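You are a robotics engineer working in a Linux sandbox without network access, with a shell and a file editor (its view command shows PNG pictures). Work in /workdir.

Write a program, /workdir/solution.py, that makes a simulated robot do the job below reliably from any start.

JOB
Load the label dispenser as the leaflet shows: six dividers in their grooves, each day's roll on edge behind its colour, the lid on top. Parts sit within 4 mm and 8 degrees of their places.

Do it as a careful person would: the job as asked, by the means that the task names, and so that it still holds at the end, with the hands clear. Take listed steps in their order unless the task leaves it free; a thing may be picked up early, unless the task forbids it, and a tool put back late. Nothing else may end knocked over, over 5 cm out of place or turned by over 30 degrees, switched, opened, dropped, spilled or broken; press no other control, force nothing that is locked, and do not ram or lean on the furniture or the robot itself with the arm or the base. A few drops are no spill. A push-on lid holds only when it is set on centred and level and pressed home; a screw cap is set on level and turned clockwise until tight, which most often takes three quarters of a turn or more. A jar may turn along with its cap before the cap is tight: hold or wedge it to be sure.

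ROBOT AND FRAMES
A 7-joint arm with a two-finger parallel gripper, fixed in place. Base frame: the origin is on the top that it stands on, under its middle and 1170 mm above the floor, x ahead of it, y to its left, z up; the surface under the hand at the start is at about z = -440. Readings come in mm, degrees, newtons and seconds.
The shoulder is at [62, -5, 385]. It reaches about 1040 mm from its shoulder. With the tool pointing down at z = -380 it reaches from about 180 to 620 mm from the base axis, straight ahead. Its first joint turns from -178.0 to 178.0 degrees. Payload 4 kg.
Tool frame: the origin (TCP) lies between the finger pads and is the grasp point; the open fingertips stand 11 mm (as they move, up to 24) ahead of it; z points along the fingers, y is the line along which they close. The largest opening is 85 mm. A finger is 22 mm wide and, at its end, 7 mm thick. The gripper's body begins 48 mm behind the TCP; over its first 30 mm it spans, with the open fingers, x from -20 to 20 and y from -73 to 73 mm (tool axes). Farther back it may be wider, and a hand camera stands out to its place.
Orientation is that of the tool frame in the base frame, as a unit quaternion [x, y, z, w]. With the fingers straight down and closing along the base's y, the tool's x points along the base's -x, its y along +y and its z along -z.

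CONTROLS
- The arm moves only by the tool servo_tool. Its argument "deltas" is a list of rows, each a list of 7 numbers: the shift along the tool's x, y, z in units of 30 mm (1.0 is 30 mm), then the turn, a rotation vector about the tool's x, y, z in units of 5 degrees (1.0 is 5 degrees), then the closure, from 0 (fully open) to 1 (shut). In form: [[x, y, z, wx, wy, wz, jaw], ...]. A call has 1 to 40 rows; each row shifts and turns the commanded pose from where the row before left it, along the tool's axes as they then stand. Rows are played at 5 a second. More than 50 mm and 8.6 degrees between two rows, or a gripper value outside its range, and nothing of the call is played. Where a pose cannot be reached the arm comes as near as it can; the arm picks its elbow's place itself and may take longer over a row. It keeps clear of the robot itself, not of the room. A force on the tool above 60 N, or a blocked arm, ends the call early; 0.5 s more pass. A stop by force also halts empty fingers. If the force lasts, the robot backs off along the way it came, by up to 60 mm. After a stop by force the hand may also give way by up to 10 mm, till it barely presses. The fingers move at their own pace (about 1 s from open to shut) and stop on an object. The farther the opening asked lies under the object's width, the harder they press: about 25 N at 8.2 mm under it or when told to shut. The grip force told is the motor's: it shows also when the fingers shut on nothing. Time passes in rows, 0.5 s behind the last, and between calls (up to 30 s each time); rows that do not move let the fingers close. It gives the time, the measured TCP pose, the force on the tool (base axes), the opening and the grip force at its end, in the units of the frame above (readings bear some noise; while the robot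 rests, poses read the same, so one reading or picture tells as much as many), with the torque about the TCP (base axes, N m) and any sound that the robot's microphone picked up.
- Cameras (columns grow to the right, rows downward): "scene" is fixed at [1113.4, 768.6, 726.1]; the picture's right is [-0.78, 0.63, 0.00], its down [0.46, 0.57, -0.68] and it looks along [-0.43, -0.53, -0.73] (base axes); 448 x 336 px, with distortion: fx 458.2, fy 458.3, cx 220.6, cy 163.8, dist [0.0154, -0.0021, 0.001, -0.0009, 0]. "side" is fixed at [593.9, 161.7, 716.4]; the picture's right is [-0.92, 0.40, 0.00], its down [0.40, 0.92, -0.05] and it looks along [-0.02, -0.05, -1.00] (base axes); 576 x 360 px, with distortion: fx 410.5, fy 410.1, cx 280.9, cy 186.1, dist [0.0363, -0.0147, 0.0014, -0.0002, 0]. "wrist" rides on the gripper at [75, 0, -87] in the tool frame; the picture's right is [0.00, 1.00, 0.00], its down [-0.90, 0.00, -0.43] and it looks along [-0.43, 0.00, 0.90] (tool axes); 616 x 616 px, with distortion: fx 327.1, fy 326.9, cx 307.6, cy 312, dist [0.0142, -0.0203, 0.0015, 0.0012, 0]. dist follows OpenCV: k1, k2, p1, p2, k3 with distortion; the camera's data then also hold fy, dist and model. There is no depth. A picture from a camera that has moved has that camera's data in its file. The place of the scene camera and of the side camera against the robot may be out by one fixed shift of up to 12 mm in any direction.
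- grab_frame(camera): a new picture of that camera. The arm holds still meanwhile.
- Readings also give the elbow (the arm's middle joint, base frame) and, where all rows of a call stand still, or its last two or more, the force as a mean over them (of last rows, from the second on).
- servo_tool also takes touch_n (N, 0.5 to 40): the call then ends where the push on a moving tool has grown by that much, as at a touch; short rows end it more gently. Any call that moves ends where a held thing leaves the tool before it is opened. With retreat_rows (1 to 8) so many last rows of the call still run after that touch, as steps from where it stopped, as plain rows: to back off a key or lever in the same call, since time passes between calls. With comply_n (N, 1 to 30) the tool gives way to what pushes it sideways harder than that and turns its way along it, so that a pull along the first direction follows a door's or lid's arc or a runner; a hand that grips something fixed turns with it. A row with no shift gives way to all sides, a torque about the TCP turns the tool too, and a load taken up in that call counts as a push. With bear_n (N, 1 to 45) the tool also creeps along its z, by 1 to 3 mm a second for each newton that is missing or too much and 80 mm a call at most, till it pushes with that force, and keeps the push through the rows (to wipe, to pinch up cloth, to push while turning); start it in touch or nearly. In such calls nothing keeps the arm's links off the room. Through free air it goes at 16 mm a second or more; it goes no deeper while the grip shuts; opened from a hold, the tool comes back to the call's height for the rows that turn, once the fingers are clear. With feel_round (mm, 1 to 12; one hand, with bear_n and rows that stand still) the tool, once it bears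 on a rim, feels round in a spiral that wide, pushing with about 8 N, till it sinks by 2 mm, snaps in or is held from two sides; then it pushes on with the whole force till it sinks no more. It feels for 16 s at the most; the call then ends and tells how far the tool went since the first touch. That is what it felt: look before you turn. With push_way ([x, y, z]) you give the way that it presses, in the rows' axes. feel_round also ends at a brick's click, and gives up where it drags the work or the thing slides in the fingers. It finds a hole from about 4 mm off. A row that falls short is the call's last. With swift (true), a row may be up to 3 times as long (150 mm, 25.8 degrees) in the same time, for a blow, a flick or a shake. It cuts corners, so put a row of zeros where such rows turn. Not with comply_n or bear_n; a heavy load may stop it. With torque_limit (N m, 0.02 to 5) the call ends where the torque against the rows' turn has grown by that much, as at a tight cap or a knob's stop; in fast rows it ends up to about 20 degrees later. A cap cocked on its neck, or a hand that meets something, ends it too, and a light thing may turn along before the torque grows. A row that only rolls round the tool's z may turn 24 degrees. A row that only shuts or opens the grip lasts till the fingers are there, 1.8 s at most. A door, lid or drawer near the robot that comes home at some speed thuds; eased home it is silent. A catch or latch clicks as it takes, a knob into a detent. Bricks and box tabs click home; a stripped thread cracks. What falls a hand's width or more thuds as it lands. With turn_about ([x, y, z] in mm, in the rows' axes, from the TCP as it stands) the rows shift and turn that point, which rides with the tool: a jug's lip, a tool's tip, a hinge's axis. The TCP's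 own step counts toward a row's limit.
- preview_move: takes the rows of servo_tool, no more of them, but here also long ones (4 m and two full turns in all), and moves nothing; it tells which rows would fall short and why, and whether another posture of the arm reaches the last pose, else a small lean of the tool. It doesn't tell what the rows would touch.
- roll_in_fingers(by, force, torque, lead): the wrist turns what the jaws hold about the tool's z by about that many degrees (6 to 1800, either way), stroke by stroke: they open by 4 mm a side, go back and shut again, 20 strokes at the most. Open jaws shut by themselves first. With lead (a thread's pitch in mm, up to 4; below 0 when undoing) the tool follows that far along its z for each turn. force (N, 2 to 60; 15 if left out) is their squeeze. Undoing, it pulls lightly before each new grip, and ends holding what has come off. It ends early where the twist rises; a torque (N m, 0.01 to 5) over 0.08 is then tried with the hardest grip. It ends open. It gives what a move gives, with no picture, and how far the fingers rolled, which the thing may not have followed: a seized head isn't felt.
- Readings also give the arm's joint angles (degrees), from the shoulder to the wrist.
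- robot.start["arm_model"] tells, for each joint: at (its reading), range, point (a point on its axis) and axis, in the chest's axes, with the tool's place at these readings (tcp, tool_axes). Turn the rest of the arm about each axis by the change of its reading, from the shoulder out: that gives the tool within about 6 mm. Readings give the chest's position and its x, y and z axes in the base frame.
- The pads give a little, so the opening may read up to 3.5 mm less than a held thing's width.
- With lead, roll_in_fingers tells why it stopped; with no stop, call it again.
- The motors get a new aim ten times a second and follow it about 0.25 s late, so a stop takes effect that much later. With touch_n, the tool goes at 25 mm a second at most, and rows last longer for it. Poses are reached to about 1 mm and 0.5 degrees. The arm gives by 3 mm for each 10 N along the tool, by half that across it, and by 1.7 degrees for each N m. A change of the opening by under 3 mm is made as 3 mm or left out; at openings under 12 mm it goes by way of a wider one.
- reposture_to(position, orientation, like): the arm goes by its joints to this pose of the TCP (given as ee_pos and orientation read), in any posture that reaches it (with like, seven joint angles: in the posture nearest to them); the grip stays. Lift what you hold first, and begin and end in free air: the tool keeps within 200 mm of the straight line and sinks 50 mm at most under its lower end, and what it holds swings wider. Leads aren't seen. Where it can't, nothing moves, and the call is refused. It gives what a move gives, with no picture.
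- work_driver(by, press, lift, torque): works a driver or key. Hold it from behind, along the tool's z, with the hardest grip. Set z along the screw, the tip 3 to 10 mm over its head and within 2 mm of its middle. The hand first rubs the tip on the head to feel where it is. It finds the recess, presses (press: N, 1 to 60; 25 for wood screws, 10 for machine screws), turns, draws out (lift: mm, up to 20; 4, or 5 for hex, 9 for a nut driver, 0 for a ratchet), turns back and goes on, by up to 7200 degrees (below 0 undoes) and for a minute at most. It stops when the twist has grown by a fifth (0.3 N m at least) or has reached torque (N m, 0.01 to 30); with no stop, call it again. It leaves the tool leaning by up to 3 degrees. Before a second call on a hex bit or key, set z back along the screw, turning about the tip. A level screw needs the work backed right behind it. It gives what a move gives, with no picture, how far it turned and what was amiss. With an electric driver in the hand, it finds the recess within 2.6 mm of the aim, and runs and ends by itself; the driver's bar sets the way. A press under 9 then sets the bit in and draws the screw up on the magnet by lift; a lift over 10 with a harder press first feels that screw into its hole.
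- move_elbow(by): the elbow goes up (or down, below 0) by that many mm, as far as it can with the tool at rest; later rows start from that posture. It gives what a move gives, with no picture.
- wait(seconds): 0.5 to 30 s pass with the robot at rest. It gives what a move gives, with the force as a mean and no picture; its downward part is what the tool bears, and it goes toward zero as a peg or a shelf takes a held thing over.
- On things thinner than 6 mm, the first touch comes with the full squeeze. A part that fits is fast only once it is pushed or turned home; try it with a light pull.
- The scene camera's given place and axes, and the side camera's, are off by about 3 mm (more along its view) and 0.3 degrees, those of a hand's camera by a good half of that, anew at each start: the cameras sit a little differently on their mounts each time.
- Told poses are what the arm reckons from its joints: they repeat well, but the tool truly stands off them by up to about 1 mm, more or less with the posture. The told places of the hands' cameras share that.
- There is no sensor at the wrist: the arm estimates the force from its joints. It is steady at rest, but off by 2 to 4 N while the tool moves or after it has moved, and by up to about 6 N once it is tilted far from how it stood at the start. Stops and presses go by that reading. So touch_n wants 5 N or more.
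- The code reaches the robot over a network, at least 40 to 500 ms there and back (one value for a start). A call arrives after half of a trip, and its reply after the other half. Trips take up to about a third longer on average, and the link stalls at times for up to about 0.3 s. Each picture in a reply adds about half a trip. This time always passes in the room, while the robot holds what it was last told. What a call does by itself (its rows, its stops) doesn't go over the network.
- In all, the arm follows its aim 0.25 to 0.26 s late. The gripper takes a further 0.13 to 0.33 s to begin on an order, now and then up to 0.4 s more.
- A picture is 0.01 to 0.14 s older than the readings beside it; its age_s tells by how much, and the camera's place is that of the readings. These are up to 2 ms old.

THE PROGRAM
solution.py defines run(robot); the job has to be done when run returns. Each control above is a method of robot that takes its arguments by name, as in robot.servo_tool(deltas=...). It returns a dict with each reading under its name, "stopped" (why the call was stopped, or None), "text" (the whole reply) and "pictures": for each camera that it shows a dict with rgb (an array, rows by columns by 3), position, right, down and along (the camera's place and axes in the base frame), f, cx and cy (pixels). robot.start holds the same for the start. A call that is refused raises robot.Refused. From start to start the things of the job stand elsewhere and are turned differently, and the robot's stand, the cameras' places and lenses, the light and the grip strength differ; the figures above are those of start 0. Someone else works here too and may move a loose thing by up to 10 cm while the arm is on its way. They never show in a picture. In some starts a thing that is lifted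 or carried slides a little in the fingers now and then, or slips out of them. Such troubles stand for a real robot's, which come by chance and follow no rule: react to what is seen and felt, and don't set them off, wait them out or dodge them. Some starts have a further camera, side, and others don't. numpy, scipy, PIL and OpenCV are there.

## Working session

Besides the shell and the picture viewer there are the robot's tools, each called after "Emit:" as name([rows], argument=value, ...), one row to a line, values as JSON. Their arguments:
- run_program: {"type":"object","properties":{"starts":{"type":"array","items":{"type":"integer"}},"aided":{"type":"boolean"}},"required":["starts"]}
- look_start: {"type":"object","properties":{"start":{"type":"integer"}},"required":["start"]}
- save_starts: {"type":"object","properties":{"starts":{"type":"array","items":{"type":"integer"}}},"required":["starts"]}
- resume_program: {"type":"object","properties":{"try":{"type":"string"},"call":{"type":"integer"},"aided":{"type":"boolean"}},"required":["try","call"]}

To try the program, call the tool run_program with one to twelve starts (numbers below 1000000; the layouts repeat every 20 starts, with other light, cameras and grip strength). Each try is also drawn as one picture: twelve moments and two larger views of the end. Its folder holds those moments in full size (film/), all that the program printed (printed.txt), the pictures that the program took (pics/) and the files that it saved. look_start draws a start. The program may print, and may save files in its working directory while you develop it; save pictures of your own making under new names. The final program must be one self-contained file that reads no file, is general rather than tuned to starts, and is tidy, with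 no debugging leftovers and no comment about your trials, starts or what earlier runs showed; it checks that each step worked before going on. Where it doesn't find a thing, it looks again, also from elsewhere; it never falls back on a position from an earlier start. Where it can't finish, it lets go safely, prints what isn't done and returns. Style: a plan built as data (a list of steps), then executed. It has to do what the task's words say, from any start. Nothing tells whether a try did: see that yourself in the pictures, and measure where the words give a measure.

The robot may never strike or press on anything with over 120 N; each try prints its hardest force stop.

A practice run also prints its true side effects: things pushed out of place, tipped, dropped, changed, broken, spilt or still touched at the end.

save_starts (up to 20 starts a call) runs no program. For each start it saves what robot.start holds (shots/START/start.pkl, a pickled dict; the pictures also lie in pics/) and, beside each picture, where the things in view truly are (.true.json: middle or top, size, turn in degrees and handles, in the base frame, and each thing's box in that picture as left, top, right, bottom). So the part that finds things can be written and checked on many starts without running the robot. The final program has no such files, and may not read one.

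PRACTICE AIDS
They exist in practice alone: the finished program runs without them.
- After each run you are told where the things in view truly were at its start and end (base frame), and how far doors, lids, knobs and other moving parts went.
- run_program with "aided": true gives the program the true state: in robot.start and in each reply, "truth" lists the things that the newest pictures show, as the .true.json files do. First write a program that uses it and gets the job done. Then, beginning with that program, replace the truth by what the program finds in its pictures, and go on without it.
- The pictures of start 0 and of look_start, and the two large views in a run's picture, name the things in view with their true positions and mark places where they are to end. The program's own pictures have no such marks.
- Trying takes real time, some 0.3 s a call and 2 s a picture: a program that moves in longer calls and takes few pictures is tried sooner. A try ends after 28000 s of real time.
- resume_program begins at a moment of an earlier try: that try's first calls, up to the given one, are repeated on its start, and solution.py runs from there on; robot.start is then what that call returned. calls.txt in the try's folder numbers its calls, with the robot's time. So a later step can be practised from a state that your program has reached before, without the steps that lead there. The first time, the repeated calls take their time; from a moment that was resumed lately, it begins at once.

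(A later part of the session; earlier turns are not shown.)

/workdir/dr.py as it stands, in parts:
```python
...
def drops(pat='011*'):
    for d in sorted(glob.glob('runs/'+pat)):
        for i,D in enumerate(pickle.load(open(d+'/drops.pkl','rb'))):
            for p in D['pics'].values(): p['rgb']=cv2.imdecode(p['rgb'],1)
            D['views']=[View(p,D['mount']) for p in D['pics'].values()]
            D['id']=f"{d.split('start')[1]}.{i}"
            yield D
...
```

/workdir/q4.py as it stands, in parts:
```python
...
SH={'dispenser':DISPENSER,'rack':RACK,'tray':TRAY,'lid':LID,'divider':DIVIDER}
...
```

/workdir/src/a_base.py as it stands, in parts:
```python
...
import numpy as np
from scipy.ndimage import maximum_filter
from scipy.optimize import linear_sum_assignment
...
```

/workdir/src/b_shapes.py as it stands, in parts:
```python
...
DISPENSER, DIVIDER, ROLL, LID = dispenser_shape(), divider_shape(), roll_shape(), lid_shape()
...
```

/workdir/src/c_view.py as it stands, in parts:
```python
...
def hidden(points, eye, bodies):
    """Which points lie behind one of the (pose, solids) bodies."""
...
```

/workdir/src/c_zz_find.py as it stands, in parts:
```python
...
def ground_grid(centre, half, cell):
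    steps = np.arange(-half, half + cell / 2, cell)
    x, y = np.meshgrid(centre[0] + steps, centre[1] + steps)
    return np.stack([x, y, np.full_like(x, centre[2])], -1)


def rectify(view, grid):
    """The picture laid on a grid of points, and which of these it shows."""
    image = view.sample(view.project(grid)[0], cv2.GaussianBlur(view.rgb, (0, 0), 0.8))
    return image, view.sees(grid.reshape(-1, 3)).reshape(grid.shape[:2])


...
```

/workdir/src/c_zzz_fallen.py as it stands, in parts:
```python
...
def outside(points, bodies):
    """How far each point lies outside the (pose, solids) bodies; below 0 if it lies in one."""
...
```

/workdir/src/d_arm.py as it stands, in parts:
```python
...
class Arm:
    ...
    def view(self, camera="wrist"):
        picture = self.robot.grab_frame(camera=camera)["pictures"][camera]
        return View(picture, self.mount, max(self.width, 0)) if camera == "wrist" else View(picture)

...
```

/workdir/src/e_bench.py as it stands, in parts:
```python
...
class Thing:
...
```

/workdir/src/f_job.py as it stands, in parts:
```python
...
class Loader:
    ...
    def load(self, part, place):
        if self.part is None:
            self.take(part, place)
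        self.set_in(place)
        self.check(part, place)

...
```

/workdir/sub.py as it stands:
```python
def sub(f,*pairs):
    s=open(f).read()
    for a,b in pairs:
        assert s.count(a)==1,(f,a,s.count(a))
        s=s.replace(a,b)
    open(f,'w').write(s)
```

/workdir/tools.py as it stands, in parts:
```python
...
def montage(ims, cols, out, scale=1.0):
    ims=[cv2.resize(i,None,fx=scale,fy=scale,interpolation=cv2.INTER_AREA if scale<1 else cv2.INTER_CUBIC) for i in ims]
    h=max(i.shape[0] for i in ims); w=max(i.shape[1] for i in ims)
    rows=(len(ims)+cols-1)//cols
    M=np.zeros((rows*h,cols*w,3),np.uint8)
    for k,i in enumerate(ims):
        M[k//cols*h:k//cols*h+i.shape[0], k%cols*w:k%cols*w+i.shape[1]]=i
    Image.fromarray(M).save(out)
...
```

```bash
cd /workdir && cat >> src/c_zzz_fallen.py <<'E'


class FloorPlan:
    """Where the table is bare, and how high whatever else covers it may be taken to rise."""
    CELL, HALF = 10.0, 600.0

    def __init__(self, views, things, centre):
        self.grid = ground_grid(centre, self.HALF, self.CELL)
        points, bodies = self.grid.reshape(-1, 3), [(thing.pose, thing.shape.solids) for thing in things]
        central = np.linalg.norm(self.grid - centre, axis=2) < 300
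        images, seen = map(np.array, zip(*(rectify(view, self.grid) for view in views)))
        covered = np.array([hidden(points, view.eye, bodies) for view in views]).reshape(seen.shape)
        logs = np.log(images + 12)
        logs -= np.median(logs[seen & ~covered & central], 0)
        shade = logs.mean(-1)
        self.hue = np.linalg.norm(logs - shade[..., None], axis=-1); self.shade = shade; self.logs = logs
        bare = (seen & ~covered & (np.linalg.norm(logs - shade[..., None], axis=-1) < 0.16) & (shade > -0.7)).any(0)
        unknown = binary_opening(~bare & ~(seen & covered).any(0), np.ones((3, 3)))
        taken = outside(points + 3 * Z, bodies).reshape(bare.shape) < self.CELL / 2
        self.ceiling = unknown * np.minimum(290, 10 + 1.5 * self.CELL * distance_transform_edt(unknown))
        self.room = self.CELL * distance_transform_edt(binary_closing(bare) & ~taken)

    def headroom(self, points):
        """How far the lowest of some points is above whatever may be under it."""
        cells = np.clip(np.rint((points - self.grid[0, 0]) / self.CELL).astype(int), 0, len(self.grid) - 1)
        return (points[:, 2] - self.grid[0, 0, 2] - self.ceiling[cells[:, 1], cells[:, 0]]).min()

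    def bare_spots(self, radius):
        return self.grid[::3, ::3][self.room[::3, ::3] > radius]
E
python - <<'E'
from sub import sub
sub('src/a_base.py',('import maximum_filter','import binary_closing, binary_opening, distance_transform_edt, maximum_filter'))
E
cat > q6.py <<'E'
from q4 import *
C=pickle.load(open('v/cands.pkl','rb')); ims=[]
for D in drops():
    if D['id'] not in ('0.0','11.0','12.1','3.2','7.0','9.1'): continue
    th=[Thing(n,SH.get(n,ROLL),p) for n,p in C[D['id']]['things']]
    c=th[0].position*(1,1,0)+D['table']*Z
    F=FloorPlan(D['views'],th,c)
    a=rectify(D['views'][0],F.grid)[0].astype(np.uint8)
    b=np.dstack([F.ceiling*255/290,np.minimum(F.room*3,255),(F.room>55)*255]).astype(np.uint8)
    h=np.dstack([np.clip(F.hue[0]*600,0,255)]*3).astype(np.uint8)
    ims+=[cv2.resize(x,None,fx=2,fy=2,interpolation=0) for x in (a,h,b)]
montage(ims,6,'v/a.png')
E
python q6.py
```

```text
(no output)
```

View /workdir/v/a.png

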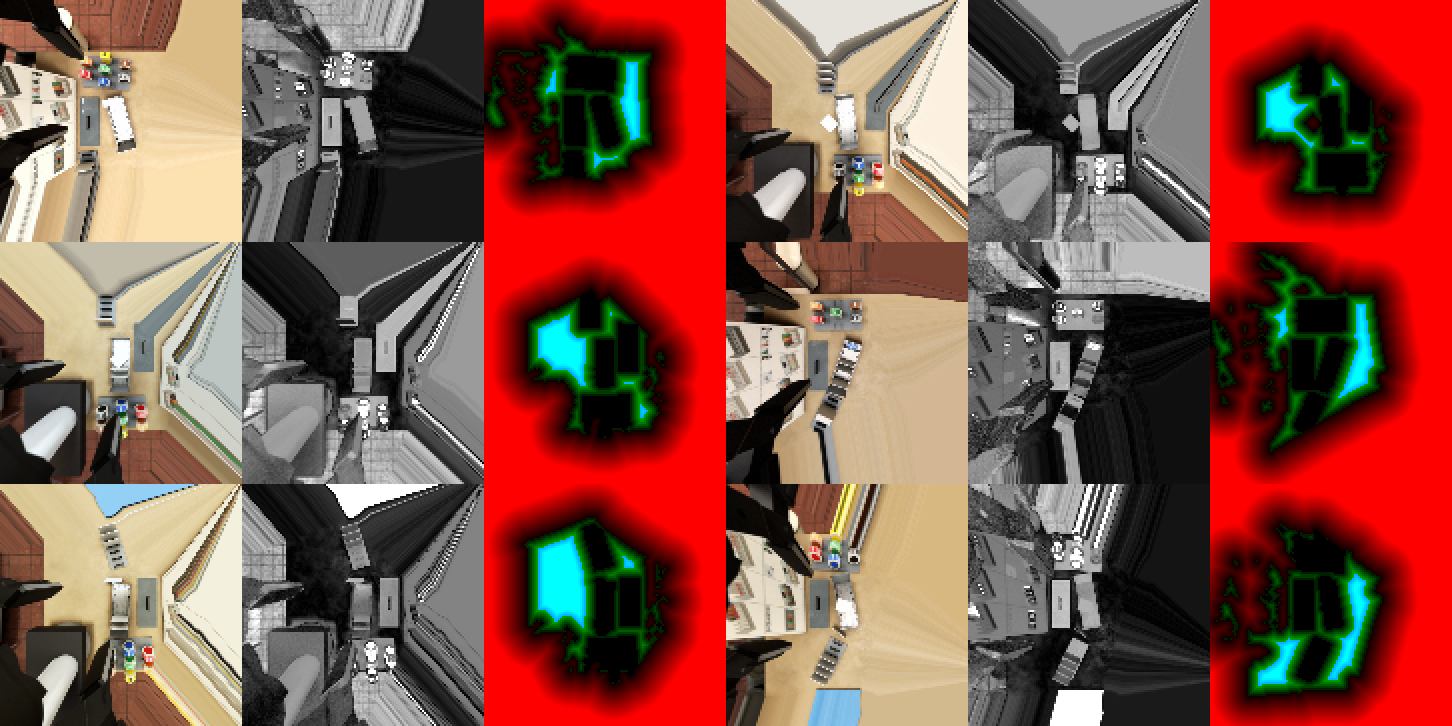

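```bash
cd /workdir && python - <<'E'
s=open('src/c_zzz_fallen.py').read()
a=s.index('        central = np'); b=s.index('        self.ceiling =')
s=s[:a]+'''        gap = outside(points + 3 * Z, bodies)
        votes, explained = np.zeros(len(points)), np.zeros(len(points), bool)
        for view in views:
            image, seen = rectify(view, self.grid)
            logs, covered = np.log(image + 12).reshape(-1, 3), hidden(points, view.eye, bodies)
            shown = seen.ravel() & ~covered
            explained |= seen.ravel() & covered
            if (shown & (gap < 40)).sum() > 50:
                logs -= np.median(logs[shown & (gap < 40)], 0)
                votes += shown * np.where((logs.std(1) < 0.075) & (logs.mean(1) > -0.7), 1, -1)
        size, patch = self.grid.shape[:2], np.ones((3, 3))
        bare = binary_opening((votes > 0).reshape(size), patch)
        unknown = binary_opening(~bare & ~explained.reshape(size), patch)
'''+s[b:]
s=s.replace("distance_transform_edt(binary_closing(bare) & ~taken)","distance_transform_edt(~unknown & (gap > self.CELL / 2).reshape(size))")
open('src/c_zzz_fallen.py','w').write(s)
from sub import sub
sub('src/a_base.py',('binary_closing, ',''))
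sub('q6.py',("    h=np.dstack([np.clip(F.hue[0]*600,0,255)]*3).astype(np.uint8)\n",""),("(a,h,b)","(a,b)"),("'9.1')","'9.1','0.2','3.1','9.6')"),("F.room>55","F.room>48"))
E
python q6.py
```

```text
(no output)
```

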